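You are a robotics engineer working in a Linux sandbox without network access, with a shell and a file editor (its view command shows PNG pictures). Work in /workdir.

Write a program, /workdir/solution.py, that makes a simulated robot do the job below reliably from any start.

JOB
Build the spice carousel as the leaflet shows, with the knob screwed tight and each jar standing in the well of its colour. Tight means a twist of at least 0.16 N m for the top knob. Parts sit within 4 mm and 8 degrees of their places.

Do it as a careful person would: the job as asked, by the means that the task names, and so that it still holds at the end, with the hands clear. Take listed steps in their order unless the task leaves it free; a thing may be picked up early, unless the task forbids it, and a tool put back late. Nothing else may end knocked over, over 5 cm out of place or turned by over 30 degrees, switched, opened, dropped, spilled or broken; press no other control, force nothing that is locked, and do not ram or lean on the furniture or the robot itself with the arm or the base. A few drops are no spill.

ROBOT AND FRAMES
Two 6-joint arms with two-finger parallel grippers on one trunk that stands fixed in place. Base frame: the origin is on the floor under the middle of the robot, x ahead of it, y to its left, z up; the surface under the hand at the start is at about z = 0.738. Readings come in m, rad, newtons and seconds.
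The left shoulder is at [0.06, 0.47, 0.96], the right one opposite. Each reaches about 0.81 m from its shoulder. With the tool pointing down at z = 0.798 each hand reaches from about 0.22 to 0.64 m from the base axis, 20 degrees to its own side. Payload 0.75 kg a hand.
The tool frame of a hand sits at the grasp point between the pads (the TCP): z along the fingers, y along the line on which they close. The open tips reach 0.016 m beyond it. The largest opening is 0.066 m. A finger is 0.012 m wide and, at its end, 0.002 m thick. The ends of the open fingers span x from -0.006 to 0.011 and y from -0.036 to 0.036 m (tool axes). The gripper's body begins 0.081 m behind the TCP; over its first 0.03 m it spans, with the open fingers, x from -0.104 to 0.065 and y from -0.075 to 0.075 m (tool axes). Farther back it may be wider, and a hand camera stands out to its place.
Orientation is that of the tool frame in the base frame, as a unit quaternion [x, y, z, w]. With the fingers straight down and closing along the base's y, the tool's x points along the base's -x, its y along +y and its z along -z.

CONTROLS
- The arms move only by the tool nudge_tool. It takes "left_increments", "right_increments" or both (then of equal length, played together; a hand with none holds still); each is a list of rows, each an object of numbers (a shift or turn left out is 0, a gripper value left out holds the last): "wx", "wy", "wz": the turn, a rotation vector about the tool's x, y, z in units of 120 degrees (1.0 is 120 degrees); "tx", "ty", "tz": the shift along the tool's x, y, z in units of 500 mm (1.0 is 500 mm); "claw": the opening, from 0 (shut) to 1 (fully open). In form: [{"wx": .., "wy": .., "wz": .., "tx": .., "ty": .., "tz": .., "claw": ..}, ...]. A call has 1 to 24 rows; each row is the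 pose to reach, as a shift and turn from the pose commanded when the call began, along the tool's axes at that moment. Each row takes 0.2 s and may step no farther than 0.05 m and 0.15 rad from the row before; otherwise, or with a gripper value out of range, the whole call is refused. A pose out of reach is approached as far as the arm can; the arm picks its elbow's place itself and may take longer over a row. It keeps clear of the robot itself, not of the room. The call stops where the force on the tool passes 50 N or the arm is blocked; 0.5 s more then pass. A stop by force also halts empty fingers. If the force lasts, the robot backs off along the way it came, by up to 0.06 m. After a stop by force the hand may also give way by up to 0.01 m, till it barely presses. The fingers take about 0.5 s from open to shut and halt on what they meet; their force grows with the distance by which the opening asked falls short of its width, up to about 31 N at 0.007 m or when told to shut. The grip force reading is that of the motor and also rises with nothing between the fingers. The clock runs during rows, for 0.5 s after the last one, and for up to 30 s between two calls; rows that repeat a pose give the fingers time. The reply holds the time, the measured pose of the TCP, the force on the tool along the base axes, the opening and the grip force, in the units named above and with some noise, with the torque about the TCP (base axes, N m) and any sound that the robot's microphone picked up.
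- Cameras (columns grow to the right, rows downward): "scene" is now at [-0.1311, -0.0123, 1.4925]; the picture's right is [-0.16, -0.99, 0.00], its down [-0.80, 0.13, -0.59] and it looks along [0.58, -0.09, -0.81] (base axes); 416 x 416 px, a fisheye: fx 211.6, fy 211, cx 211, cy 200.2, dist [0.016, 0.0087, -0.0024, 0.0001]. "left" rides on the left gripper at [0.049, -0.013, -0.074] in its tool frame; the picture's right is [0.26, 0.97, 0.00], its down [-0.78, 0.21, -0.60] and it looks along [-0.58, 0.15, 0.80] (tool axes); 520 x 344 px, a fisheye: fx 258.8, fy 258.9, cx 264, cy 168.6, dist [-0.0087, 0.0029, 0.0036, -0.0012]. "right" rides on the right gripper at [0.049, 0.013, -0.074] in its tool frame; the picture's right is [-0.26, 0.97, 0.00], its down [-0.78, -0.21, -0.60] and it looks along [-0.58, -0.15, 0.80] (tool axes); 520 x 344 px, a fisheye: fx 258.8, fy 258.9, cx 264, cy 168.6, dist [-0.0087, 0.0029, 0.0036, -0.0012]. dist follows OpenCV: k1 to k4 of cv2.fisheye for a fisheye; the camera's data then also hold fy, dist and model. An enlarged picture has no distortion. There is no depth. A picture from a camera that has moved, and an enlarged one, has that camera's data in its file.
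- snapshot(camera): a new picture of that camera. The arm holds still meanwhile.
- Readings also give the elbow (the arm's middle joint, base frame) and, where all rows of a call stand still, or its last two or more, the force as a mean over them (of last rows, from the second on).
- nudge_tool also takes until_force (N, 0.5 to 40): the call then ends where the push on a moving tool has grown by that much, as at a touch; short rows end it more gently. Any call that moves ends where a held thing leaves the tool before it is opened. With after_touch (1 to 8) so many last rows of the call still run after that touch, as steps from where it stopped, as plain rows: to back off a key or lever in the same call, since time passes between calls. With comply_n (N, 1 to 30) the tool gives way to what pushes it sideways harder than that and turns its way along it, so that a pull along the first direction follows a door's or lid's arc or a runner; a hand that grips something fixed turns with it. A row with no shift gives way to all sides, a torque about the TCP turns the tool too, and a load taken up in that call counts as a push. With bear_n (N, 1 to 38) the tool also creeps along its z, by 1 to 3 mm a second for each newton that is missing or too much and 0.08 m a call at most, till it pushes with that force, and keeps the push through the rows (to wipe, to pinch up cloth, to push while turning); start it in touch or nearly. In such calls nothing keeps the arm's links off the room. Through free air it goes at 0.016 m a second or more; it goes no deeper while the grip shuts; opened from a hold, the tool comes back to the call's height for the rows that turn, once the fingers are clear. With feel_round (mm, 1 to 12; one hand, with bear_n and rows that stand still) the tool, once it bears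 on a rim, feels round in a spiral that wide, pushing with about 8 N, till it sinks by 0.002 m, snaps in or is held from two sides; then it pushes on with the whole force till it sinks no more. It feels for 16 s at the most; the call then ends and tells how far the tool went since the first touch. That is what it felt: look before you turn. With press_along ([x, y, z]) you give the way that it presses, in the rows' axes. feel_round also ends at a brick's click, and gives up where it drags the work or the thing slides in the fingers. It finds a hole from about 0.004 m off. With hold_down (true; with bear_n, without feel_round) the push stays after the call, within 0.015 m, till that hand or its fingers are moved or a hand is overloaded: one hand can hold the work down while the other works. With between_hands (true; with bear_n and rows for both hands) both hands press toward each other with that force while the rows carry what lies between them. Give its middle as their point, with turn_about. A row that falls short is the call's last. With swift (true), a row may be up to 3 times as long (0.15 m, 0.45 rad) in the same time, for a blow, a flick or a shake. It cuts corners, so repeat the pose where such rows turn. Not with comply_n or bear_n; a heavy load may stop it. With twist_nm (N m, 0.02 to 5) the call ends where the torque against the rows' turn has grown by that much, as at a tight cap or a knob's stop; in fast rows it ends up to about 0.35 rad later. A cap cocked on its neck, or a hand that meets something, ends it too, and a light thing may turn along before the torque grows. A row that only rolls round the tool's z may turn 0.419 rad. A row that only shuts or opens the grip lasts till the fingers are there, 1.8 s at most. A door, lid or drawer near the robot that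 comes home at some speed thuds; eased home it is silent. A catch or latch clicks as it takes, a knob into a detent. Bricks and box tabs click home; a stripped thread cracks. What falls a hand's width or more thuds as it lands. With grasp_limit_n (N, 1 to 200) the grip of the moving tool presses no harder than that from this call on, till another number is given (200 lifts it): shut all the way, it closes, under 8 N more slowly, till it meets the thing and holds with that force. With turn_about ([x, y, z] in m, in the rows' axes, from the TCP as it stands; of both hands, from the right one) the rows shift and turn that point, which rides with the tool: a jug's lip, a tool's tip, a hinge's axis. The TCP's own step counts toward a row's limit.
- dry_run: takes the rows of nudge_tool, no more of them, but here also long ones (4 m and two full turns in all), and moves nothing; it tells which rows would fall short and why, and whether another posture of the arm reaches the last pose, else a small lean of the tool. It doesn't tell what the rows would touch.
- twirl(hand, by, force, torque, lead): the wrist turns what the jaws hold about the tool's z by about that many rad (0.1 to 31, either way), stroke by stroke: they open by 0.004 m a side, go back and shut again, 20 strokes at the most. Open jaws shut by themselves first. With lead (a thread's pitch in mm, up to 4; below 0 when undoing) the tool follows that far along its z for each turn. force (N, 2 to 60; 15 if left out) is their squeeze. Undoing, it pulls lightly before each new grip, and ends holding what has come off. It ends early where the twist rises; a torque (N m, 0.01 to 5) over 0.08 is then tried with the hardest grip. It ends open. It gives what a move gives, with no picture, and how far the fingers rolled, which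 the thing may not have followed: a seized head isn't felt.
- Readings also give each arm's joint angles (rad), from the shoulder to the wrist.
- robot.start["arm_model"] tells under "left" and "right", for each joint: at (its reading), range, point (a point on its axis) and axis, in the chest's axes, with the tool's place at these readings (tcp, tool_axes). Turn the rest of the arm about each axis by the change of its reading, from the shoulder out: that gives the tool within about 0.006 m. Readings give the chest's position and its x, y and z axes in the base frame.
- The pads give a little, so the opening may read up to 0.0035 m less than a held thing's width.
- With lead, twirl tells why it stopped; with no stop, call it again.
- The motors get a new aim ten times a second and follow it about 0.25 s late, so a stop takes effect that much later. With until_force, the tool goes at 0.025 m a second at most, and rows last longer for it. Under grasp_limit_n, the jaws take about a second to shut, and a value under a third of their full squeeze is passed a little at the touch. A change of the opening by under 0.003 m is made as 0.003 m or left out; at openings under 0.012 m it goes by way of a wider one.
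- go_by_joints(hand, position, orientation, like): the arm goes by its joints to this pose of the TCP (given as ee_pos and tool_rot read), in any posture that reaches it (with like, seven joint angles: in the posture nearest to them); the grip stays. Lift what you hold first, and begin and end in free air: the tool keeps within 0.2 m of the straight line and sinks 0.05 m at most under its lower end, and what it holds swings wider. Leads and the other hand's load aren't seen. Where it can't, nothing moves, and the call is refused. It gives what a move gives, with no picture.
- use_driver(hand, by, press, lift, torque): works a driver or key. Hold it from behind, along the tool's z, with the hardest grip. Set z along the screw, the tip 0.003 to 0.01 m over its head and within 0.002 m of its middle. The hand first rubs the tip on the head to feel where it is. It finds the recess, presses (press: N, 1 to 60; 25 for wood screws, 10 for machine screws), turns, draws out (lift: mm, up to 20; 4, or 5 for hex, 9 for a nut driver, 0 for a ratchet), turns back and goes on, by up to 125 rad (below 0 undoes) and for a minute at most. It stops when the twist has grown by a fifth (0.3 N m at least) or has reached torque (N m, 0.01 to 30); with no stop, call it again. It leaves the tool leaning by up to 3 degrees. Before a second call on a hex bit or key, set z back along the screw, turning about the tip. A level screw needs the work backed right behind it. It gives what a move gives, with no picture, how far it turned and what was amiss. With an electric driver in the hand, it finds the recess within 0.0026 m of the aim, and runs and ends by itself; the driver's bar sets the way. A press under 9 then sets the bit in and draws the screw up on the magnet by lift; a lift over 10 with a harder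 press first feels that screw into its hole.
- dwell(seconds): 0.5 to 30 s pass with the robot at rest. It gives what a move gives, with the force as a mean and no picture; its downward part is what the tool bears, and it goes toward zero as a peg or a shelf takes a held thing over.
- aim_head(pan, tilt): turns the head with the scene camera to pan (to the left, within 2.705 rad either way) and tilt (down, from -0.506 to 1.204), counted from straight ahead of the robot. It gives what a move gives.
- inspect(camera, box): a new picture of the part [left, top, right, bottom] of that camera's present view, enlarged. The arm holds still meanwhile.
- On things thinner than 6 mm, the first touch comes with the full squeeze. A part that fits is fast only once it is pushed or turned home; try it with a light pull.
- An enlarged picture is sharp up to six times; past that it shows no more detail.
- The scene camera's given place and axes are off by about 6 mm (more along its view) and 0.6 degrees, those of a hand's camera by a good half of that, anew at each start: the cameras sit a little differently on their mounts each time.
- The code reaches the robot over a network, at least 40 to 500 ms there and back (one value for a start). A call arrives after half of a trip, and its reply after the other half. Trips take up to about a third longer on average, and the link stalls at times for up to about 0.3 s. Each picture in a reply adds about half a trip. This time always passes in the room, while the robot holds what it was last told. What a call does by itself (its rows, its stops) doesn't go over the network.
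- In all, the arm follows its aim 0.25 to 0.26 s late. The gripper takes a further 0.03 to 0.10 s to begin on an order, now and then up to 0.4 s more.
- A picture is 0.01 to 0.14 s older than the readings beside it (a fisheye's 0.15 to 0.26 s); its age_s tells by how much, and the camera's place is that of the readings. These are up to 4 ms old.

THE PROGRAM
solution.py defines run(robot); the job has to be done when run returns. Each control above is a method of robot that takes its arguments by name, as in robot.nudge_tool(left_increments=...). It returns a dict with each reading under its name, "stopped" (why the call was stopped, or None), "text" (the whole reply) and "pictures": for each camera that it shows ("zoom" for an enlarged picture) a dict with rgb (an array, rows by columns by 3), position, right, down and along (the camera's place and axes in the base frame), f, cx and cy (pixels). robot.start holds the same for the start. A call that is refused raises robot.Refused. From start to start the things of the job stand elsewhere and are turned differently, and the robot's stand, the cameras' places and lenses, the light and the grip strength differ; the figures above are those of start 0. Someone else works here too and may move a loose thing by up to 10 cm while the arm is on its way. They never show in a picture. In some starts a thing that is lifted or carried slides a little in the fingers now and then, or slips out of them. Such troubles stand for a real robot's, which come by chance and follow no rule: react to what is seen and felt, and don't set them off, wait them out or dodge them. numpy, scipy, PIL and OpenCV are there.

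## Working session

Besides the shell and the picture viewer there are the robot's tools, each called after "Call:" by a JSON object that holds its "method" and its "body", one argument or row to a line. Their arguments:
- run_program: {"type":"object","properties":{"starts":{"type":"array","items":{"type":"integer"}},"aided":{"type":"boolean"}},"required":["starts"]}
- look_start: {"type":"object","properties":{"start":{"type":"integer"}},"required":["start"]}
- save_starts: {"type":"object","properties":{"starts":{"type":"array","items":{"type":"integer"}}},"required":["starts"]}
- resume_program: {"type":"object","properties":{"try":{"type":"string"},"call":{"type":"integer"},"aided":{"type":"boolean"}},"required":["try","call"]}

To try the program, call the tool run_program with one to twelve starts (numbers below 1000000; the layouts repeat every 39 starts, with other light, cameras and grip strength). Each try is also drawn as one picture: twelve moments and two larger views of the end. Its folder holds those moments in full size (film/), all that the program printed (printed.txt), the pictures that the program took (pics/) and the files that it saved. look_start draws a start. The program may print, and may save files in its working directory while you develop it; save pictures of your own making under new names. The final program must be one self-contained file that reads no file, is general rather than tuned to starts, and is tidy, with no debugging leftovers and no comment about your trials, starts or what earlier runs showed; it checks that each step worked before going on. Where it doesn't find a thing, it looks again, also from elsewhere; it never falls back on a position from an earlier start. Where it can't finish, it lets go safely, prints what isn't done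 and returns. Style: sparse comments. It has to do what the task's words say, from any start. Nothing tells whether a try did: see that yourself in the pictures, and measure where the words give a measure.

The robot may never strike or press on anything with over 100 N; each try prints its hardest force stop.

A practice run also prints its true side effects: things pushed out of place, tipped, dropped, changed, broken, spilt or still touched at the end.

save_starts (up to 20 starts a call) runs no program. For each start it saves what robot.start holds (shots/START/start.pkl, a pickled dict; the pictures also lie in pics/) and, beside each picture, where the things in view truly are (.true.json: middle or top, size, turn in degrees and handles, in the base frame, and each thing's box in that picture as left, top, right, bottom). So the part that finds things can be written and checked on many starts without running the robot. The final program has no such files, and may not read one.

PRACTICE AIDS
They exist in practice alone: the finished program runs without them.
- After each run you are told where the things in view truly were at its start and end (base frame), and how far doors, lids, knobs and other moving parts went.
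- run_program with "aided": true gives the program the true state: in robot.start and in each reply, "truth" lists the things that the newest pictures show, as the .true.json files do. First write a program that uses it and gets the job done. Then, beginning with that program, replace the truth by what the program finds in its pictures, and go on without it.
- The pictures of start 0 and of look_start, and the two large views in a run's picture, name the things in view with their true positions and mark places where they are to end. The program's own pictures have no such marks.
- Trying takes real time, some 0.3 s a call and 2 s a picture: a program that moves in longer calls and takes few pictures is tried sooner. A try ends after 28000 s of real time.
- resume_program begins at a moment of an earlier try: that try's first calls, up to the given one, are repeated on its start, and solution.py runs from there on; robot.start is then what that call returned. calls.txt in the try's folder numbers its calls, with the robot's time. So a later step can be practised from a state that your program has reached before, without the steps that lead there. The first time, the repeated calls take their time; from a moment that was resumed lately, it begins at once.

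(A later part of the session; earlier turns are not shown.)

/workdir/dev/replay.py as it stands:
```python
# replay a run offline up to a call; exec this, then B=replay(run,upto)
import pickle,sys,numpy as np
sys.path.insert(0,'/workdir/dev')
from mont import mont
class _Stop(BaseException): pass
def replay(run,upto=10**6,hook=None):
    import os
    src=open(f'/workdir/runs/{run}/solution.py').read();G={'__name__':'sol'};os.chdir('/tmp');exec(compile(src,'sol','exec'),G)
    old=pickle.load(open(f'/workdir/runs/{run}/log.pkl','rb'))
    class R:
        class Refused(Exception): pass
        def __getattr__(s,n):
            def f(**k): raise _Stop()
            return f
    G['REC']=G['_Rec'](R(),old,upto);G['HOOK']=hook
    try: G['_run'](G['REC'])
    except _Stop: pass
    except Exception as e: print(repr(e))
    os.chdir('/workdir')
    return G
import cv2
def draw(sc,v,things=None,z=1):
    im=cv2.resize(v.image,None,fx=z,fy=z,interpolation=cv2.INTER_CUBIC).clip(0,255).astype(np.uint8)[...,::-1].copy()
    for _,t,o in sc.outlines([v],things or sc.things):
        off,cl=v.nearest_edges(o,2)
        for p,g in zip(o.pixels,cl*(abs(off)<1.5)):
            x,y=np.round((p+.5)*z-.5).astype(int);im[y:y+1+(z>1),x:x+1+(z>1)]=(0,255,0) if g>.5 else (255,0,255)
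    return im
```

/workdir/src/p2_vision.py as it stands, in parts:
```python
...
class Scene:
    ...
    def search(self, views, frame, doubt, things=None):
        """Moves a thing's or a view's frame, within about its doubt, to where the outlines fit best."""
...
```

```bash
cd /workdir && cat > dev/slid.py <<'E'
import pickle,sys,glob,re,numpy as np
ms={}
for f in sorted(sum((glob.glob(f'/workdir/runs/{p}/trace.txt') for p in sys.argv[1:]),[])):
    cur=None;last=None
    for l in open(f):
        m=re.search(r'track [lr] (\S+) m (\S+) .*; ([a-z ]+) (\[.*?\]) .* h (\S+) \|T \[(.*?)\] (\d+)',l)
        if m and ' foot ' not in l:
            T=np.array(m[6].split(),float)
            if cur is not None: cur.append((float(m[2]),m[4],m[5],(T-base).round(0).astype(int).tolist(),m[7]))
            last=T;name=m[3]
        if cur is not None and re.search('TROUBLE| settle | slide ',l):
            if any(c[0]<.72 or np.abs(c[3]).max()>6 or np.abs(np.array(c[1][1:-1].split(),float)).max()>3 for c in cur) or 'TROUBLE' in l: print(f.split('/')[-2].replace('_start','.'),l.split()[0],name,*[' '.join(map(str,c))+';' for c in cur],'LEFT'*('TROUBLE' in l))
            elif cur: ms.setdefault(name.split()[-1],[]).append(min(c[0] for c in cur))
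            cur=None
        if ' shut ' in l: cur=[];base=last
for k,v in ms.items(): print(k,len(v),np.percentile(v,[0,2,10,50]))
E
python3 dev/slid.py '03[678]*' '04*' | cut -c1-200
```

```text
036.2 368 white jar 0.91 [0. 1. 0.6] 19.5 [0, 0, 0] 1; 0.78 [0.6 0. -3.9] 21.3 [-1, -1, 1] 1; 
036.4 158 knob 0.69 [3.6 -3.3 -1.9] 17.1 [2, -2, -3] 0; 0.65 [0.2 0.3 0.4] 22.8 [2, -2, -2] 0; 0.65 [0.1 -0.1 -0.1] 22.8 [2, -2, -2] 0; 
036.4 487 bearing 0.88 [-2.7 4.3 1.] 23.3 [1, -3, 1] 1; 0.7 [-0.7 1.3 -0.6] 241.1 [0, -2, 0] 0; 
036.4 904 knob 0.62 [1.3 -0.1 -0.5] 23.1 [1, -1, -1] 0; 0.7 [4.5 0.1 -2.5] 20.7 [5, 0, -3] 0; 0.78 [0.1 0.9 -1.1] 22.8 [2, 2, -1] 0; 
036.4 936 knob 0.72 [1.1 1.3 -3.1] 21.6 [1, 1, -2] 0; 0.69 [0.6 -0.1 0.8] 241.7 [0, 1, -3] 1; 
036.4 980 knob 0.7 [-2.1 -0.8 -2.7] 216.9 [-1, 0, -1] 0; 
036.4 992 knob 0.66 [-0.7 1.1 1.5] 216.7 [0, 0, 1] 0; 
036.4 1022 knob 0.69 [0.2 0.5 1.8] 215.6 [0, 1, 2] 0; 
036.4 1037 knob 0.72 [0.1 -0.1 -3.6] 215.2 [0, 0, 0] 0; 
036.5 166 knob 0.77 [0.3 -0.2 -0.4] 21.2 [0, 0, -1] 0; 0.7 [0.6 -0.2 -1.1] 26.1 [2, -2, -2] 0; 
036.5 651 small tray 0.82 [0. 0. 0.2] 26.2 [0, 0, 0] 0; 0.78 [-0. 0.3 -3.4] 223.4 [3, 0, -1] 1; 
036.5 721 knob 0.73 [1.4 -1.4 3.7] 205.0 [1, -1, 1] 0; 
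036.5 773 knob 0.69 [-0.5 -0. -0.3] 201.2 [0, 0, 0] 0; 
036.5 817 knob 0.74 [-1.6 1.5 -4.6] 197.7 [0, 0, -1] 0; 
036.6 121 white jar 0.93 [1.2 2.8 -0.4] 21.8 [1, 2, -1] 0; 0.92 [0.9 0.5 -0.6] 21.2 [2, 7, 2] 0; 
036.6 656 knob 0.75 [2.4 -4.1 -1.8] 24.5 [1, -3, -2] 0; 0.76 [0.2 -0. 0.4] 23.6 [2, -1, -1] 1; 
036.7 375 red jar 0.92 [0.5 4.1 1.3] 58.5 [-2, -2, 1] 1; 0.81 [0.4 0.2 -0.2] 60.9 [-1, -2, 1] 5; 
036.7 635 small tray 0.88 [1.1 0.2 0.4] 24.2 [0, -1, 0] 0; LEFT
036.7 721 knob 0.75 [0.5 0.6 -0.4] 25.5 [0, 1, 0] 0; 0.71 [0.7 -0. -0.7] 221.0 [2, 1, -1] 1; 
036.7 748 knob 0.6 [0.4 -1.1 0.2] 204.0 [0, 0, 0] 0; 
036.7 763 knob 0.67 [-1.2 -2.1 -2.6] 200.3 [-2, -1, -3] 0; 
036.7 778 knob 0.68 [-0.3 0.3 -0.1] 199.1 [0, 1, 0] 0; 
036.7 790 knob 0.66 [-1.7 0.1 -0.4] 197.5 [-2, 0, -1] 0; 
036.7 803 knob 0.62 [0.2 1.6 1.] 198.1 [2, 0, 2] 0; 
036.7 818 knob 0.66 [-1.5 -1.2 -0.9] 198.3 [1, 0, 1] 0; 
037.10 366 column LEFT
037.3 770 knob 0.7 [-2.6 1.3 -3.2] 196.4 [-1, 2, -4] 0; 
037.3 785 knob 0.7 [0.6 -0.5 1.2] 196.4 [0, -1, 1] 0; 
037.6 122 white jar 0.93 [1. 1.8 -1.1] 21.8 [1, 2, -1] 0; 0.91 [0. 0.3 -0.1] 23.4 [2, 7, 1] 1; 
037.6 216 bearing 0.82 [0.1 0.1 0.7] 24.9 [1, 1, 0] 0; LEFT
037.6 258 bearing 0.86 [0.2 -0.5 -0.2] 24.4 [0, 0, -1] 0; 0.73 [-2.8 -9.7 1.1] 238.8 [-2, -11, 0] 0; 
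037.6 624 white jar 0.89 [0.1 0.5 1.2] 22.1 [0, 0, 1] 0; 0.91 [0.9 -0.6 -6.3] 56.1 [0, -3, 1] 0; 
037.8 238 bearing 0.74 [-3. 5.2 0.] -0.0 [-6, 5, 0] 0; 
037.8 248 bearing LEFT
037.8 293 bearing 0.76 [1. -3.1 -0.6] 18.7 [3, -2, 0] 0; 0.81 [0.3 -0.1 -0.2] 216.3 [4, -4, 2] 0; 
038.10 143 knob 0.71 [-0.2 -0.1 -0.2] 23.3 [0, 0, 0] 0; 0.73 [0.1 0.1 0.3] 26.6 [0, -2, 0] 0; 
038.10 735 knob 0.65 [2.5 0.2 1.6] 210.0 [2, 1, 1] 0; 
038.10 749 knob 0.64 [0.7 -1.4 0.1] 208.6 [-2, 0, 0] 0; 
038.10 762 knob 0.61 [0.3 -0.8 0.5] 206.5 [-1, -1, -1] 0; 
038.10 775 knob 0.65 [0.5 0.7 2.5] 205.5 [0, 0, 0] 0; 
038.10 790 knob 0.69 [0.3 -0.2 -0.2] 204.2 [0, 0, 0] 0; 
038.10 802 knob 0.6 [1.2 -0.9 -0.2] 203.0 [0, 0, 0] 0; 
038.10 817 knob 0.61 [-0.1 -0.9 0.1] 201.9 [1, 0, 0] 0; 
038.10 831 knob 0.66 [-0.3 -1.2 -2.9] 201.4 [0, 0, -1] 0; 
038.10 1000 black jar 0.85 [3.1 1.7 1.] 155.6 [1, -1, 2] 3; 0.82 [0.7 -0.5 0.2] 156.9 [1, -1, 1] 3; 
038.10 1027 pink jar 0.89 [-0.7 -0.7 0.8] 26.9 [0, 0, 1] 1; LEFT
038.11 259 bearing 0.85 [3.1 1. 2.] 2.0 [4, 1, 3] 0; 
038.11 434 yellow jar 0.89 [-0.7 -0.3 -8.3] 16.4 [-1, 0, 0] 0; 0.88 [-0.3 0.2 -0.] 51.9 [0, 1, 1] 0; 
038.11 671 knob 0.77 [-0.3 0.7 -0.] 23.1 [0, 0, -1] 0; 0.68 [0. -0.8 -0.] 27.3 [0, -1, -2] 0; 
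038.11 698 knob 0.67 [0.6 1. -0.5] 26.6 [0, 0, -1] 1; 0.65 [0. 0.2 0.3] 229.0 [2, -1, 0] 0; 0.66 [0. 0. 0.] 229.0 [2, -1, 0] 0; 
038.12 190 knob 0.7 [-0. 0.5 -0.2] 24.2 [0, 0, -1] 0; 0.72 [-0. -0.2 0.3] 23.7 [-1, 0, -1] 0; 
038.12 759 knob 0.7 [-0.9 -0.5 -0.4] 26.6 [-1, 0, -1] 0; 0.63 [-0.1 0.5 -0.] 27.0 [0, 0, -2] 0; 0.64 [0.1 -0.2 -0.2] 26.8 [0, 0, -2] 0; 
038.12 787 knob 0.72 [0.5 -0.1 -1.1] 23.7 [0, 0, -1] 1; 0.64 [-0.2 -0.7 -0.7] 246.2 [0, -1, -1] 0; 0.63 [0.1 0.1 -0.] 246.2 [1, -1, -1] 0; 
038.12 815 knob 0.67 [0.6 0.5 -0.5] 223.6 [0, 1, -1] 0; 
038.12 830 knob 0.65 [-0.2 0.4 0.4] 222.6 [0, 0, 0] 0; 
038.12 889 knob 0.69 [-0.3 0.5 -1.4] 219.6 [0, 0, 0] 0; 
038.13 184 bearing LEFT
038.13 448 yellow jar 0.9 [-0.4 0.8 -0.1] 24.8 [0, 0, -5] 0; 0.92 [-0. -0.3 -5.] 18.3 [0, -1, -3] 0; 
038.13 746 knob 0.83 [1.7 0.7 -2.2] 23.2 [1, 0, -2] 0; 0.71 [-0. 0. -0.] 214.1 [1, 1, -1] 1; 
038.13 772 knob 0.69 [0.2 -0.1 -0.] 197.1 [1, 0, 0] 0; 
038.13 785 knob 0.71 [-0.2 -0. -0.5] 195.9 [0, 0, 0] 0; 
038.13 800 knob 0.69 [0.3 -0.1 0.3] 195.0 [0, 0, 0] 0; 
038.13 815 knob 0.71 [0.4 0. 1.6] 194.1 [0, 0, 1] 0; 
038.13 854 knob 0.74 [-1.6 -4.1 -3.7] 191.6 [-1, 0, 0] 0; 
038.13 944 purple jar 0.86 [-1. 0.7 0.5] 24.6 [-1, 1, 0] 0; LEFT
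038.14 230 white jar LEFT
038.14 279 white jar LEFT
038.14 745 knob 0.71 [0.9 -0. -1.] 24.1 [0, 0, -1] 0; 0.72 [0.7 -1.8 -1.6] 231.4 [2, -3, -2] 0; 
038.15 136 knob 0.69 [-0.2 0.3 0.2] 22.7 [0, 1, 0] 0; 0.78 [-0. 0.4 0.2] 26.0 [0, 2, 2] 1; 
038.15 592 knob 0.77 [-0.4 0.1 0.1] 25.8 [0, 0, 0] 0; 0.68 [1.7 1.6 -2.1] 237.6 [1, 1, -2] 0; 
038.15 618 knob 0.59 [-0.7 0.1 0.4] 220.3 [0, 0, 0] 0; 
038.15 630 knob 0.7 [0.8 -0. 0.9] 220.0 [1, 0, 2] 0; 
038.15 667 knob 0.71 [0.7 -0.4 -0.] 216.3 [0, 0, 0] 0; 
038.15 707 knob 0.67 [-0.9 -0.3 -0.8] 213.7 [0, -1, 0] 0; 
038.2 201 knob 0.69 [0.3 0.7 -0.8] 18.6 [0, 0, 2] 1; 0.72 [-0. 0.6 -0.1] 22.9 [-1, 1, 3] 0; 
038.2 373 bearing 0.06 [0. 0. 0.] 0.0 [17, -84, -1] 0; LEFT
038.2 589 red jar 0.95 [-0.1 -0.8 0.3] 25.9 [1, -1, 0] 0; 0.86 [2.9 -1.5 -11.4] 48.3 [1, -3, -1] 1; 
038.2 911 knob 0.71 [-0.7 -0.1 -0.5] 25.6 [1, 0, 0] 0; 0.7 [0.4 0.5 -0.1] 220.2 [1, 0, 2] 0; 
038.2 1001 knob 0.68 [-0.1 0.3 0.1] 194.9 [0, 0, 0] 0; 
038.2 1027 knob 0.69 [0.2 -0.7 -0.8] 193.8 [0, -1, 1] 0; 
040.13 469 blue jar LEFT
040.13 516 blue jar 0.89 [0.3 0.2 0.6] 24.9 [0, 0, 0] 0; 0.93 [-1.3 0.2 -4.6] 53.0 [0, 0, 2] 1; 
040.13 748 knob 0.67 [-0.7 -0.3 -0.5] 195.4 [0, 0, 1] 0; 
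040.13 778 knob 0.67 [-1.9 2. 1.6] 190.5 [0, 0, -1] 0; 
040.13 793 knob 0.68 [-0.7 1.3 0.6] 189.8 [0, 0, 0] 0; 
040.13 808 knob 0.66 [-0.8 -0.3 1.5] 191.1 [2, 1, 2] 0; 
040.17 730 knob 0.71 [1.5 -0.4 -1.7] 25.1 [1, 0, -2] 0; 0.81 [0.7 -0.9 -1.] 221.1 [1, -2, -2] 0; 
040.17 881 knob 0.71 [1. -0.6 -1.5] 24.9 [1, -1, 0] 0; 0.79 [0.4 -1. -1.5] 219.5 [1, -1, 0] 0; 
040.18 440 green jar 0.8 [-0.4 -0.4 -0.5] 23.2 [1, 0, -1] 0; LEFT
040.20 187 bearing LEFT
040.20 700 knob 0.7 [-0.3 -0.3 0.1] 25.4 [0, 1, 1] 0; 0.7 [-0.4 -0. -0.1] 221.5 [0, 0, 0] 0; 
040.20 724 knob 0.71 [0.3 -1. 1.6] 200.3 [0, 1, 0] 0; 
040.20 739 knob 0.68 [0.5 -0.7 -0.] 199.2 [0, 0, 0] 0; 
040.6 327 red jar 0.75 [-0.5 -0.9 -0.5] 23.5 [-1, 0, 0] 0; 0.84 [0.3 -0.1 -0.3] 60.5 [-7, -1, -2] 1; 
040.6 625 knob 0.7 [0.1 -0.4 0.5] 25.9 [0, 0, 0] 1; 0.72 [-0.1 -0.1 -0.2] 26.7 [-1, -1, -1] 0; 
040.6 656 knob 0.77 [0.3 -0.2 -0.3] 24.3 [0, -1, 1] 0; 0.61 [0.4 0. -0.8] 242.5 [1, -2, 0] 0; 0.58 [0.8 -1. -1.] 241.5 [2, -2, -1] 0; 
040.6 714 knob 0.67 [-0.6 -1.1 0.4] 219.9 [0, 0, 0] 0; 
040.6 726 knob 0.67 [-0.3 0.2 0.5] 218.8 [0, 0, 1] 0; 
040.6 781 knob 0.74 [-0.4 0.3 -3.9] 214.9 [0, 0, 1] 0; 
040.8 736 knob 0.72 [-0.7 -0.8 0.] 25.7 [0, -1, 0] 0; 0.7 [-0. -0.2 -0.2] 25.0 [1, -2, -1] 0; 
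040.8 796 knob 0.71 [0.1 -0.7 0.2] 199.9 [-1, 0, 0] 0; 
040.8 921 knob LEFT
041.20 196 bearing 0.0 [0. 0. 0.] 0.0 [30, -59, 1] 0; LEFTTraceback (most recent call last):
  File "/workdir/dev/slid.py", line 9, in <module>
    if cur is not None: cur.append((float(m[2]),m[4],m[5],(T-base).round(0).astype(int).tolist(),m[7]))
                                                           ~^~~~~
TypeError: unsupported operand type(s) for -: 'float' and 'NoneType'
```

```bash
cd /workdir; ls; wc -l src/*; ls runs | tail -12
```

```text
bak
dev
pics
runs
shots
solution.py
src
start0
  379 src/p1_geometry.py
  276 src/p2_vision.py
  232 src/p3_finder.py
  285 src/p4_robot.py
  225 src/p5_planner.py
  177 src/p6_worker.py
  388 src/p7_job.py
 1962 total
041_start20
042_start18
042_start19
042_start20
043_start21
043_start22
043_start23
043_start24
043_start25
043_start26
043_start27
043_start28
```

```bash
cd /workdir; cat src/p7_job*
```

```text
# ---------------------------------------------------------------- handling things

PAD_SLIP = np.array([3 * MM, 0, 3 * MM, 0, 8 * DEG, 0])


class Handler(Looker):
    """Picks things up and sets them down."""

    def ground_under(self, thing):
        """What would bear the held thing if the fingers opened, if anything."""
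        scene = self.scene
        if thing is scene.foot or apply(thing.pose, thing.skin())[:, 2].min() < scene.table.at[2] + 4 * MM:
            return scene.table
        from_mouth = thing.at - self.scene.mouth_of(thing)
        return self.scene.support_of(thing) if norm(from_mouth[:2]) < 0.02 and from_mouth[2] < -3 * MM else None

    def is_gripped(self, arm, thing):
        return -5 * MM < arm.opening - thing.grip_width < 4 * MM

    def grip(self, hold):
        self.hold, arm, thing = hold, hold.arm, hold.thing
        arm.set_opening(thing.grip_width + TAKE_SLACK)
        self.travel(arm, backed(hold.tool, STAND_OFF))
        for near, across in ((backed(hold.tool, 0.027), 2.5 * MM), (raised(hold.tool, 4 * MM), 1.2 * MM)):
            self.sight(arm, thing)
            moved = thing.pose @ inv(hold.place)
            arm.settle(moved @ near, across, 4 * MM)
        arm.settle(moved @ hold.tool, 2 * MM, MM + thing.height / 40)
        self.close_on(arm, thing)

    def close_on(self, arm, thing):
        arm.set_opening(0)
        if not self.is_gripped(arm, thing):
            arm.set_opening(thing.grip_width + TAKE_SLACK)
            self.finder.disbelieve(thing)
            raise Trouble(f'the fingers missed the {thing.name}')
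        thing.attach(arm)
        thing.local[1, 3] = 0

    def take(self, hold):
        self.grip(hold)
        hold.arm.slide(raised(hold.arm.pose, LIFT))
        self.gauge(hold.arm, hold.thing)

    def gauge(self, arm, thing, least=FAIR_MATCH):
        """Measures how a thing sits in the hand, also if it has slid or swung between the pads."""
        scene, views = self.scene, [arm.look()]
        if not self.is_gripped(arm, thing):
            raise Trouble(f'the {thing.name} has left the hand')
        doubt = spread(1.5, 1.5, 2, 2) if thing.kind in WELLS else spread(1.5, 1, 0.1 if thing.kind == 'knob' else 1)
        match, place = self.track(views, {thing: doubt}), thing.pose
        if match < SURE_MATCH:
            thing.attach(Frame(arm, pose(PAD)))
            slid = self.track(views, {thing.parent: PAD_SLIP, thing: doubt / 3})
            thing.attach(arm, thing.pose if slid > match + 0.1 else place)
            if max(match, slid) < least:
                raise Trouble(f'the {thing.name} does not sit well in the hand')
        return views

    def tool_for(self, thing, spot):
        """The tool's pose that stands the held thing upright on this spot."""
        return upright(thing.pose, spot) @ inv(thing.local)

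    def let_go(self, arm, thing, ground):
        scene = self.scene
        arm.relax()
        arm.set_opening(thing.grip_width + RELEASE_SLACK)
        if ground is scene.table:
            spot = np.r_[thing.at[:2], ground.at[2] + thing.radius * thing.lying]
        elif ground is scene.foot:
            spot = np.r_[thing.at[:2], max(thing.at[2], self.scene.seat_of(thing)[2])]
            ground.attach(scene.table, shifted(ground.pose, (spot - ground.at) * [1, 1, 0]))
        else:
            spot = self.scene.seat_of(thing)
        thing.attach(ground, laid(spot, bearing_of(axis_of(thing.pose))) if thing.lying else upright(thing.pose, spot))

    def release(self, arm, thing, ground):
        self.let_go(arm, thing, ground)
        arm.slide(backed(arm.pose, STAND_OFF), 0.012)

    def set_down(self, hold):
        arm, thing, table = hold.arm, hold.thing, self.scene.table
        self.travel(arm, raised(hold.tool, LIFT))
        self.gauge(arm, thing, least=0)
        tool = hold.tool if thing.lying else self.tool_for(thing, origin(hold.place))
        arm.slide(raised(tool, 6 * MM))
        arm.slide(tool, 0.003, touching=True)
        if thing.at[2] > origin(hold.place)[2] + 8 * MM:
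            raise Trouble(f'the {thing.name} does not come down on the table')
        self.release(arm, thing, table)
        self.sight(arm, thing)

    def clear_away(self, thing, keep_clear, onward=None, depth=0):
        """Moves a thing to a free spot, and first whatever is in the way of that."""
        for _ in range(4 if depth < 3 else 0):
            move = self.planner.relay(thing, keep_clear, onward) if onward else self.planner.aside(thing, keep_clear)
            move = move or thing.lying and self.planner.lay_anew(thing, keep_clear)
            if not move:
                break
            if not move.take.blockers:
                self.take(move.take)
                return self.set_down(move.put)
            self.clear_away(move.take.blockers[0], np.vstack([keep_clear, move.take.swept]), depth=depth + 1)
        self.planner.hemmed_in[thing] += 1
        raise Trouble(f'there is no way to move the {thing.name}')

    def free_hand(self):
        """Gets the working hand out into free air; it keeps only what would fall."""
        arm, thing = self.hold.arm, self.hold.thing
        arm.act('dwell', seconds=1.5)
        if thing.parent is arm and not self.is_gripped(arm, thing):
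            thing.lose()
            arm.set_opening(arm.opening + RELEASE_SLACK)
        if thing.parent is not arm:
            arm.slide(backed(arm.pose, STAND_OFF / 2), touching=True)
        elif self.ground_under(thing):
            self.release(arm, thing, self.ground_under(thing))

    def recover(self):
        """Empties the hands and finds out how things stand."""
        hold, planner = self.hold, self.planner
        if hold:
            planner.failed_holds.append(hold)
            self.free_hand()
        self.survey()
        if hold and hold.thing.parent is hold.arm:
            move = planner.aside(hold.thing, planner.surround(self.scene.foot.at), takes={(hold.arm, hold.lean): hold})
            self.set_down(move.put if move else hold)
        self.hold = None

    def stand_down(self):
        """Lowers what is still held till something bears it, lets go and takes the hands away."""
        for arm in self.arms:
            if self.scene.riding(arm):
                with contextlib.suppress(Trouble):
                    down = raised(arm.pose, self.scene.table.at[2] + 0.018 - arm.at[2])
                    arm.follow([arm.line(down)], 0.008, True, until_force=15)
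            with contextlib.suppress(Trouble):
                arm.set_opening(arm.opening + RELEASE_SLACK)
                self.withdraw(arm)


# ---------------------------------------------------------------- the job

STEPS = ('bearing', 'large tray', *LOWER, 'column', 'small tray', 'knob', *UPPER)
STROKE, FOOT_LIFT, FIRM_PRESS = 0.018, 6.5, 17.0
SNUG_TWIST, LEAST_TWIST, TIGHT_TWIST = 0.1, 0.19, 0.27
SPIN_END = 2.8
PATIENCE = 7


class Builder(Handler):
    def __init__(self, robot):
        super().__init__(robot)
        self.steps = [{**self.scene.parts, **self.scene.jars}[step] for step in STEPS]
        self.work_spot, self.knob_twist, self.pushes = None, 0.0, Counter()

    def place_foot(self):
        """Slides the foot to where both arms can work on it; it is too heavy to lift."""
        planner, foot = self.planner, self.scene.foot
        for spot in planner.work_spots()[:40]:
            if norm(spot.at - foot.at) < 0.012 or planner.drag(spot.at - foot.at):
                break
        else:
            raise Trouble('there is no place for the foot')
        for blocker in spot.blockers:
            if blocker.distance(spot.ground).min() < 0.01:
                self.clear_away(blocker, spot.ground)
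        for _ in range(6):
            hold = norm(spot.at - foot.at) > 0.012 and planner.drag(spot.at - foot.at)
            if not hold:
                break
            if hold.blockers:
                self.clear_away(hold.blockers[0], np.vstack([spot.ground, hold.swept]))
            else:
                self.drag_foot(hold, spot.at)
        if norm(spot.at - foot.at) > 0.02:
            raise Trouble('the foot does not come to its place')
        self.work_spot = spot.at

    def drag_foot(self, hold, spot):
        arm, foot = hold.arm, hold.thing
        self.grip(hold)
        arm.haul(shifted(arm.pose, spot - foot.at), FOOT_LIFT)
        self.release(arm, foot, self.scene.table)
        self.sight(arm, foot)

    def insert(self, hold, depth):
        """Lowers the held thing by `depth` into its place, trying aside while it lands on a rim."""
        arm, thing, foot = hold.arm, hold.thing, self.scene.foot
        self.travel(arm, shifted(hold.tool, self.scene.mouth_of(thing) + HOVER * Z - origin(hold.place)))
        for count in range(16):
            if not self.track(self.gauge(arm, thing), self.scene.freedom(foot, 1.5, 1)):
                self.head.look()
                self.locate([self.close_up(foot)], foot, 1)
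            aside = MM * np.sqrt(max(count - 1, 0)) * level(count * 137.5 * DEG)
            tool = self.tool_for(thing, self.scene.mouth_of(thing) + aside)
            arm.slide(raised(tool, 9 * MM))
            arm.settle(raised(tool, 4 * MM), (0.9 if thing.colour else 0.5) * MM, 2.5 * MM, origin(thing.local), 6)
            arm.slide(shifted(arm.pose, arm.miss(raised(tool, -depth), origin(thing.local))), 0.003, touching=True)
            if thing.at[2] < self.scene.mouth_of(thing)[2] - 0.45 * depth:
                return
            arm.slide(raised(tool, HOVER))
        raise Trouble(f'the {thing.name} does not go into its place')

    def stroke(self, arm, thing, place, depth, press):
        """Takes a thing down the rod by about this depth, twisting it to and fro if pressed; returns how far it went."""
        start, seat = thing.at[2], self.scene.seat_of(thing)[2]
        place = upright(place, origin(place) * [1, 1, 0])
        turns = np.zeros(3)
        if press:
            turns = self.planner.twist(arm, thing, raised(place, max(start - depth - STROKE, seat)))
        tools = raised(place, np.linspace(start, start - depth, len(turns))) @ about(Z, turns) @ inv(thing.local)
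        arm.follow([arm.joints_for(tools)[1:]], 0.021 if press else 0.006, True, press)
        return start - thing.at[2]

    def slide_down(self, arm, thing):
        """Slides the held thing down the rod, pressing lightly where it catches."""
        place, seat, press = thing.pose, self.scene.seat_of(thing)[2], 0.0
        for _ in range(30):
            depth = min(STROKE / 2 if press else STROKE, thing.at[2] - seat + 3 * MM)
            gain = self.stroke(arm, thing, place, max(depth, 3 * MM), press)
            press = press + 4 if gain < STROKE / 2 else 0.0
            if depth < STROKE and thing.at[2] < seat + 5 * MM or press > 8:
                return

    def work_down(self, arm, bearing):
        """The bearing may sit tighter on the rod than in the pads. So it is twisted down under
        a light push and gripped anew now and then, lower down while the foot leaves room."""
        foot, place, seat = self.scene.foot, bearing.pose, self.scene.seat_of(bearing)[2]
        tool, press, gain, height, floor = self.tool_for(bearing, np.zeros(3)), 4.0, 5 * MM, np.inf, seat - 2 * MM
        for _ in range(25):
            for _ in range(5):
                gain = self.stroke(arm, bearing, place, np.clip(min(gain, bearing.at[2] - floor), MM, STROKE), press)
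                press = np.clip(press + 2 * (gain < 4 * MM) - 2 * (gain > 0.01), 2, 12)
                if bearing.at[2] < floor:
                    break
            self.let_go(arm, bearing, foot)
            self.sight(arm, bearing)
            if not seat + MM < bearing.at[2] < height - MM:
                return
            place, height = upright(place, bearing.middle - bearing.height / 2 * Z), bearing.at[2]
            if height < seat + 0.08:  # too near the rod for the hand to right a tilt
                bearing.attach(foot, place)
            lower, floor = (4 * MM, seat + 0.014) if height > seat + 0.02 else (0.0, seat - 2 * MM)
            arm.settle(shifted(tool, origin(place) - lower * Z), MM, 1.5 * MM)
            self.close_on(arm, bearing)
        raise Trouble('the bearing does not go down the rod')

    def regrip(self, arm, knob):
        """Lets go of the knob, turns the hand back and takes the knob again right on its axis.
        Returns the twist that the empty hand reads."""
        self.let_go(arm, knob, self.scene.foot)
        arm.spin(-SPIN_END, 0.4)
        idle = arm.turn_on(0.06)
        self.sight(arm, knob)
        tool = self.planner.tools_on(knob, np.eye(4), 0)[0]
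        arm.settle(upright(arm.pose @ inv(tool), knob.at) @ tool, 0.6 * MM, 1.5 * MM)
        self.close_on(arm, knob)
        return idle

    def tighten(self, arm, idle):
        """Turns on in small steps till the knob bears the twist, and returns the most that it bore."""
        arm.relax(FIRM_PRESS)
        twists, most = [0, 0], 0.0
        while most < TIGHT_TWIST and len(twists) < 32:
            twists.append(arm.turn_on(0.025) - idle)
            most = max(most, np.mean(twists[-3:]))
        return most

    def screw_down(self, arm, knob):
        """Runs the knob down stroke by stroke. Pressing on it keeps the foot from turning along."""
        idle, self.knob_twist = [], 0.0
        for _ in range(16):
            arm.relax(6.0)
            snug = arm.spin(SPIN_END, 0.12, twist_nm=SNUG_TWIST)
            seated = knob.at[2] < self.scene.seat_of(knob)[2] + 5 * MM
            if snug and not seated:
                arm.spin(-SPIN_END, 0.12)
            idle.append(self.regrip(arm, knob))
            if seated and (snug or len(idle) > 8):
                before, self.knob_twist = self.knob_twist, self.tighten(arm, np.mean(idle))
                if self.knob_twist > TIGHT_TWIST or min(before, self.knob_twist) > LEAST_TWIST:
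                    return
        raise Trouble('the knob does not get tight')

    def fasten(self, arm, thing):
        """Takes the held thing the rest of its way, lets go and sees how it sits."""
        scene = self.scene
        if thing.kind == 'knob' and self.hold.lean == 0:
            self.screw_down(arm, thing)
        elif thing.kind == 'bearing':
            self.work_down(arm, thing)
        elif thing.kind in STACK[:-1]:
            self.slide_down(arm, thing)
        self.pushes[thing] += 1
        self.release(arm, thing, self.scene.support_of(thing))
        views = [arm.look()]
        if thing.kind == 'knob':
            self.survey()
        self.head.look()
        views.append(self.close_up(scene.foot))
        doubts = scene.freedom(scene.foot, 3, 1.5)
        doubts[thing] = doubts.get(thing, 0) + (spread(1.5) if thing.colour else spread(z=2))
        if not self.track(views, doubts) or scene.match(views, [thing])[0] < FAIR_MATCH:
            raise Trouble(f'the {thing.name} is not seen in its place')
        if self.pushes[thing] > 2 and not self.is_done(thing):
            raise Trouble(f'the {thing.name} does not go all the way down')

    def is_done(self, thing):
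        if not thing.known or thing.parent is not self.scene.support_of(thing):
            return False
        off = thing.at - self.scene.seat_of(thing)
        if thing.kind == 'knob':
            return self.knob_twist > LEAST_TWIST and off[2] < 5 * MM
        proud = (4 if self.pushes[thing] < 2 else 6) * MM
        return norm(off[:2]) < 4 * MM and off[2] < proud and tilt_of(thing.pose) < 6 * DEG

    def bring(self, thing):
        """Makes one move toward getting this thing to its place."""
        scene, planner = self.scene, self.planner
        seat, keep_clear = self.scene.seat_of(thing), planner.surround(scene.foot.at)
        rise = self.scene.mouth_of(thing)[2] + HOVER - seat[2]
        screwing = thing.kind == 'knob' and (thing.parent is scene.foot or not planner.hemmed_in[thing])
        puts = planner.puts(thing, pose(seat), rise, itertools.product(self.arms, [0] if screwing else LEANS))
        if not puts:
            raise Trouble(f'the place of the {thing.name} is out of reach')
        if thing.parent is scene.foot:
            move = planner.pair(puts, puts)
        else:
            move = planner.pair(planner.takes(thing, thing.pose, {lean for _, lean in puts}), puts)
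        if not move:
            self.clear_away(thing, keep_clear, puts)
        elif move.take.blockers or move.put.blockers:
            blocker = (move.take.blockers + move.put.blockers)[0]
            self.clear_away(blocker, np.vstack([keep_clear, move.take.swept, move.put.swept]))
        elif thing.parent is scene.foot:
            self.grip(move.put._replace(tool=shifted(move.put.tool, thing.at - seat), place=thing.pose))
            self.fasten(move.put.arm, thing)
        else:
            self.take(move.take)
            self.insert(move.put, {'jar': 13, 'knob': 4}.get(thing.kind, 8) * MM)
            self.fasten(move.put.arm, thing)

    def open_steps(self):
        return [thing for thing in self.steps if not self.is_done(thing)]

    def work(self):
        """Does the next thing that is due; tells whether the carousel is finished."""
        foot = self.scene.foot
        if self.planner.borders is None:
            self.first_survey()
        elif not self.open_steps():
            for arm in self.arms:
                self.rest(arm)
            self.survey()
            return not self.open_steps()
        elif not (foot.known and self.open_steps()[0].known):
            raise Trouble('a part that is due cannot be seen')
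        elif self.work_spot is None or norm(foot.at - self.work_spot) > 0.03 and len(self.scene.riding(foot)) == 1:
            self.place_foot()
        else:
            self.bring(self.open_steps()[0])
        return False

    def build(self):
        troubles, upset = Counter(), False
        for _ in range(70):
            try:
                if upset and self.planner.borders is not None:
                    self.recover()
                upset = False
                if max(troubles.values(), default=0) > PATIENCE or self.work():
                    return
            except (Trouble, ValueError) as trouble:
                print(f'Looking again, since {trouble}.')
                upset = True
                troubles[len(self.open_steps())] += 1
                if max(troubles.values()) > PATIENCE + 2:
                    return


def run(robot):
    builder = Builder(robot)
    builder.build()
    builder.stand_down()
    left = ', '.join(thing.name for thing in builder.open_steps())
    print(f'Not done: {left}.' if left else f'The carousel is built; the knob took {builder.knob_twist:.2f} N m.')
```

```bash
cd /workdir; cat src/p6_worker*; cat dev/mkcases.py dev/cases.py | head -90
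```

```text
# ---------------------------------------------------------------- looking

# Where each hand looks from to calibrate itself: x, y to its own side, height over the table (m),
# then its heading from the line to the shoulder, its lean and its spin (degrees).
LOOKOUTS = [(0.42, 0.40, 0.22, 0, 0, 0), (0.36, 0.20, 0.31, 0, 0, 90), (0.36, 0.08, 0.31, 0, 0, -110),
            (0.48, 0.30, 0.16, 0, 0, -60), (0.42, 0.25, 0.22, 45, 35, -150), (0.46, 0.30, 0.22, -40, 35, 150),
            (0.42, 0.00, 0.28, 0, 20, 0), (0.45, 0.32, 0.13, 50, 30, 0), (0.40, 0.28, 0.12, 0, 0, 130)]
VIEW_SLACK = spread(0.5, 0.5, 0.12, 0.12)


class Looker:
    """Moves the arms through free air and keeps the scene up to date."""

    def __init__(self, robot):
        self.link, self.scene = Link(robot), Scene()
        self.arms = [Arm(self.link, name) for name in ('left', 'right')]
        self.head = Head(self.link, self.arms)
        self.finder, self.planner = Finder(self.scene), Planner(self.scene, self.arms)
        self.pans, self.hold = itertools.cycle((0.0, 0.1, -0.1, 0.25, -0.25)), None

    def move(self, arm, joints):
        if not arm.aim_known:
            arm.find_aim()
        arm.follow(self.planner.route(arm, joints))

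    def rest(self, arm):
        if abs(arm.joints - arm.rest).max() > 0.1:
            self.move(arm, arm.rest)

    def withdraw(self, arm):
        """Takes the arm to its rest over the top of anything, wherever that may stand."""
        if abs(arm.joints - arm.rest).max() > 0.1:
            arm.follow([arm.line(raised(arm.pose, max(self.scene.table.at[2] + 0.33 - arm.at[2], 0))), arm.rest])

    def travel(self, arm, tool):
        arm.sink(-arm.sunk)
        for other in self.arms:
            if other is not arm:
                self.rest(other)
        self.move(arm, within_stops(arm.joints_for(tool)))
        self.watch()

    def close_up(self, thing):
        return self.head.enlarge(thing.middle, thing.bulk + 0.02)

    def watch(self):
        """Checks that all things on the table are still where they were."""
        scene, wide = self.scene, self.head.look()
        for thing in scene.kit:
            if thing.parent is scene.table:
                match, share = scene.match([wide], scene.riding(thing))
                if share > 0.5 and match < FAINT_MATCH:
                    self.locate([self.close_up(thing)], thing)

    def table_views(self):
        for arm in self.arms:
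            self.withdraw(arm)
        self.head.look()
        spots = itertools.product((0.33, 0.62), (0.42, 0.14, -0.14, -0.42), self.scene.table.at[2:] + 0.03)
        return [self.head.enlarge(np.array(spot), 0.21) for spot in spots]

    def hand_views(self, arm):
        """Pictures from those lookouts that are clear of everything, lined up with the things known."""
        scene = self.scene
        for x, y, height, *angles in LOOKOUTS:
            spot = np.array([x, -arm.side * y, scene.table.at[2] + height])
            heading, lean, spin = np.array(angles) * DEG * [arm.side, 1, arm.side]
            tool = pose(spot, (bearing_of(spot - arm.shoulder) + heading) * Z) @ about(Y, np.pi - lean) @ about(Z, spin)
            joints = arm.joints_for(tool).clip(JOINT_LOW, JOINT_HIGH)
            if self.planner.gaps(self.planner.sweep(arm, joints[None], arm.opening), scene.things).min() > 0.02:
                self.travel(arm, arm.tool_at(joints))
                view = arm.look()
                scene.search([view], view, spread(12, 12, 4, 4), scene.things)
                scene.fit([view], scene.things, {view: spread(20, 20, 5, 5)}, (6, 4, 3, 2))
                if scene.match([view], scene.things)[0] > 0.6:
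                    yield view

    def calibrate(self, views):
        scene = self.scene
        doubts = {thing: spread(20, yaw=3) for thing in scene.things}
        doubts.update({view: VIEW_SLACK for view in views if view.rig is not self.head})
        doubts[scene.table] = spread(z=10)
        scene.fit(views, scene.things, doubts, rigs=self.arms + [self.head], scale_doubt=0.05)

    def first_survey(self):
        scene, finder = self.scene, self.finder
        for thing in scene.things:
            thing.parent = None
        self.link.call('aim_head', pan=next(self.pans), tilt=0.9)
        views = self.table_views()
        if not finder.find_foot(views):
            raise Trouble('the foot cannot be seen')
        finder.find_leaflet([self.head.wide] + views)
        finder.find(views)
        for arm in self.arms:
            for count, view in enumerate(self.hand_views(arm), 1):
                views.append(view)
                if count in (1, 3):
                    self.calibrate(views)
            if sum(view.rig is arm for view in views) < 4:
                raise Trouble(f'the {arm.name} hand cannot find its bearings')
            self.calibrate(views)
        self.review(views)
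        self.calibrate(views)
        if not all(thing.known for thing in scene.kit):
            self.survey()
        self.planner.mark_table()

    def survey(self):
        """Finds all things anew, from the head and, if that is not enough, from the hands."""
        views = self.table_views()
        for thing in self.scene.kit:
            if thing.parent is self.scene.table:
                self.finder.try_place(views, thing, thing.pose)
                self.track(views, self.scene.freedom(thing, 3))
        self.review(views)
        lookouts = (view for arm in self.arms if not self.scene.riding(arm) for view in self.hand_views(arm))
        while not all(thing.known for thing in self.scene.kit):
            more = list(itertools.islice(lookouts, 3))
            if not more:
                self.finder.ghosts.clear()
                return
            self.finder.find(views + more)

    def review(self, views):
        """Forgets the places of things that are not seen there, and looks for all that are missing."""
        scene, finder = self.scene, self.finder
        for thing in scene.kit:
            if thing.parent is scene.table or thing.parent in scene.trays_on(scene.foot)[-1:]:
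                match, share = scene.match(views, scene.riding(thing))
                if share > 0.4 and match < FAIR_MATCH and (thing.parent is scene.table or finder.stain(views, thing, [thing])):
                    thing.lose()
        nearly_placed = [thing for thing in scene.kit if not thing.parent and scene.support_of(thing) in scene.riding(scene.foot)
                         and norm((thing.at - scene.seat_of(thing))[:2]) < 0.05]
        for thing in nearly_placed:
            finder.find_at_place(views, thing, CLEAR_MATCH)
        finder.find(views)
        for thing in nearly_placed:
            if not thing.parent:
                finder.find_at_place(views, thing, SURE_MATCH - 0.1)

    def track(self, views, doubts):
        """Fits things that should be about where they are thought to be; returns their match, or 0 if lost."""
        scene, tried = self.scene, []
        things, start = scene.riding(next(iter(doubts))), {thing: thing.local for thing in doubts}
        for reach in (0, 1, 3):
            for thing, doubt in doubts.items():
                thing.local = start[thing]
            for thing, doubt in doubts.items() if reach else ():
                scene.search(views, thing, reach * doubt)
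            scene.fit(views, things, doubts, (6, 4, 2))
            scene.fit(views, things, doubts, (3, 2, 1.5))
            match = scene.match(views, things)[0]
            tried.append((match - 0.03 * reach, match, reach, {thing: thing.local for thing in doubts}))
            if tried[-1][0] > CLEAR_MATCH:
                break
        merit, match, _, best = max(tried)
        for thing in doubts:
            thing.local = (best if merit > FAIR_MATCH else start)[thing]
        return match * (merit > FAIR_MATCH)

    def locate(self, views, thing, slip=3, rise=0):
        if not self.track(views, self.scene.freedom(thing, slip, rise)):
            self.finder.disbelieve(thing)
            raise Trouble(f'the {thing.name} is not where it was thought to be')

    def sight(self, arm, thing):
        """Locates a thing from the hand; one on the table also tells the hand's own height."""
        scene, height = self.scene, thing.at[2]
        if thing.parent is scene.table:
            self.locate([arm.look()], thing, rise=2)
            arm.sink(np.clip(thing.at[2] - height, -7 * MM, 7 * MM))
            thing.attach(scene.table, raised(thing.pose, height - thing.at[2]))
        elif not self.track([arm.look()], {thing: spread(2, 1.5, 0 if thing.kind == 'knob' else 3)}):
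            raise Trouble(f'the {thing.name} is not seen on the carousel')


# mkcases.py run... : saves the scene before each track() and review() call
exec(open('/workdir/dev/replay.py').read())
import os,inspect
for run in sys.argv[1:]:
    src=open(f'/workdir/runs/{run}/solution.py').read();G={'__name__':'sol'};os.makedirs(f'/tmp/w{os.getpid()}',exist_ok=True);os.chdir(f'/tmp/w{os.getpid()}');exec(compile(src,'sol','exec'),G)
    old=pickle.load(open(f'/workdir/runs/{run}/log.pkl','rb'));C=[]
    class R:
        class Refused(Exception): pass
        def __getattr__(s,n):
            def f(**k): raise _Stop()
            return f
    vi=G['View'].__init__
    def vi2(s,p,*a,**k): vi(s,p,*a,**k);s.pic=p
    G['View'].__init__=vi2
    def wrap(name):
        f=getattr(G['Looker'],name)
        def g(s,views,*a,**k):
            sc=s.scene;nm=lambda p:'table' if p is sc.table else getattr(p,'name',None)
            if not a or all(nm(t) for t in a[0]):
                C.append(dict(what=name,n=len(G['REC'].log),by=[x.function for x in inspect.stack(0)[1:] if x.function!='g'][:3],scale=sc.foot.scale,table=sc.table.local,
                 things={t.name:(nm(t.parent),t.local.copy()) for t in sc.kit+[sc.leaflet]},arms={x.name:x.local for x in s.arms},
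                 views=[(v.rig.name,v.pic,v.pose,v.screens) for v in views],doubts={t.name:d for t,d in a[0].items()} if a else {},
                 truth={G['_NAMES'].get(k,k):v for k,v in G['REC'].truth.items()}))
            return f(s,views,*a,**k)
        setattr(G['Looker'],name,g)
    wrap('track');wrap('review')
    G['REC']=G['_Rec'](R(),old,10**6);G['print']=lambda *a,**k:0
    try: G['_run'](G['REC'])
    except (_Stop,RuntimeError): pass
    pickle.dump(C,open(f'/workdir/dev/cases/{run}.pkl','wb'));print(run,len(C),flush=True)
exec(open('/workdir/dev/load.py').read())
class Rig(Frame):
    error=None
    def camera_pose(s,v,e): return v.given
def setup(c):
    L=Builder.__new__(Builder);sc=L.scene=Scene();L.finder=Finder(sc);L.hold=None;sc.set_scale(c['scale']);sc.table.local=c['table']
    F={t.name:t for t in sc.kit+[sc.leaflet]};F['table']=sc.table;F[None]=None
    for n in('left','right','scene'): F[n]=Rig(None,c['arms'].get(n));F[n].name=n
    for n,(p,l) in c['things'].items(): F[n].parent=F[p];F[n].local=None if l is None else l.copy()
    V=[]
    for n,pic,p,scr in c['views']:
        v=View(pic,F[n]);v.parent.local=p;v.screens=scr;V.append(v)
    return L,F,V,{F[n]:d.copy() for n,d in c['doubts'].items()}
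def cases(pat='*',what='track'):
    for f in sorted(glob.glob(f'/workdir/dev/cases/{pat}.pkl')):
        for c in pickle.load(open(f,'rb')):
            if c['what']==what: c['run']=f.split('/')[-1][:-4];yield c
def err(c,t): return (t.middle-c['truth'][t.name]['centre'])*1e3
def show(ims,n=4):
    h=max(i.shape[0] for i in ims);w=max(i.shape[1] for i in ims);ims=[np.pad(i,((0,h-i.shape[0]),(0,w-i.shape[1]),(0,0))) for i in ims];n=min(n,len(ims));ims+=[ims[0]*0]*(-len(ims)%n)
    cv2.imwrite('/tmp/m.png',np.vstack([np.hstack(ims[k:k+n]) for k in range(0,len(ims),n)]))
```

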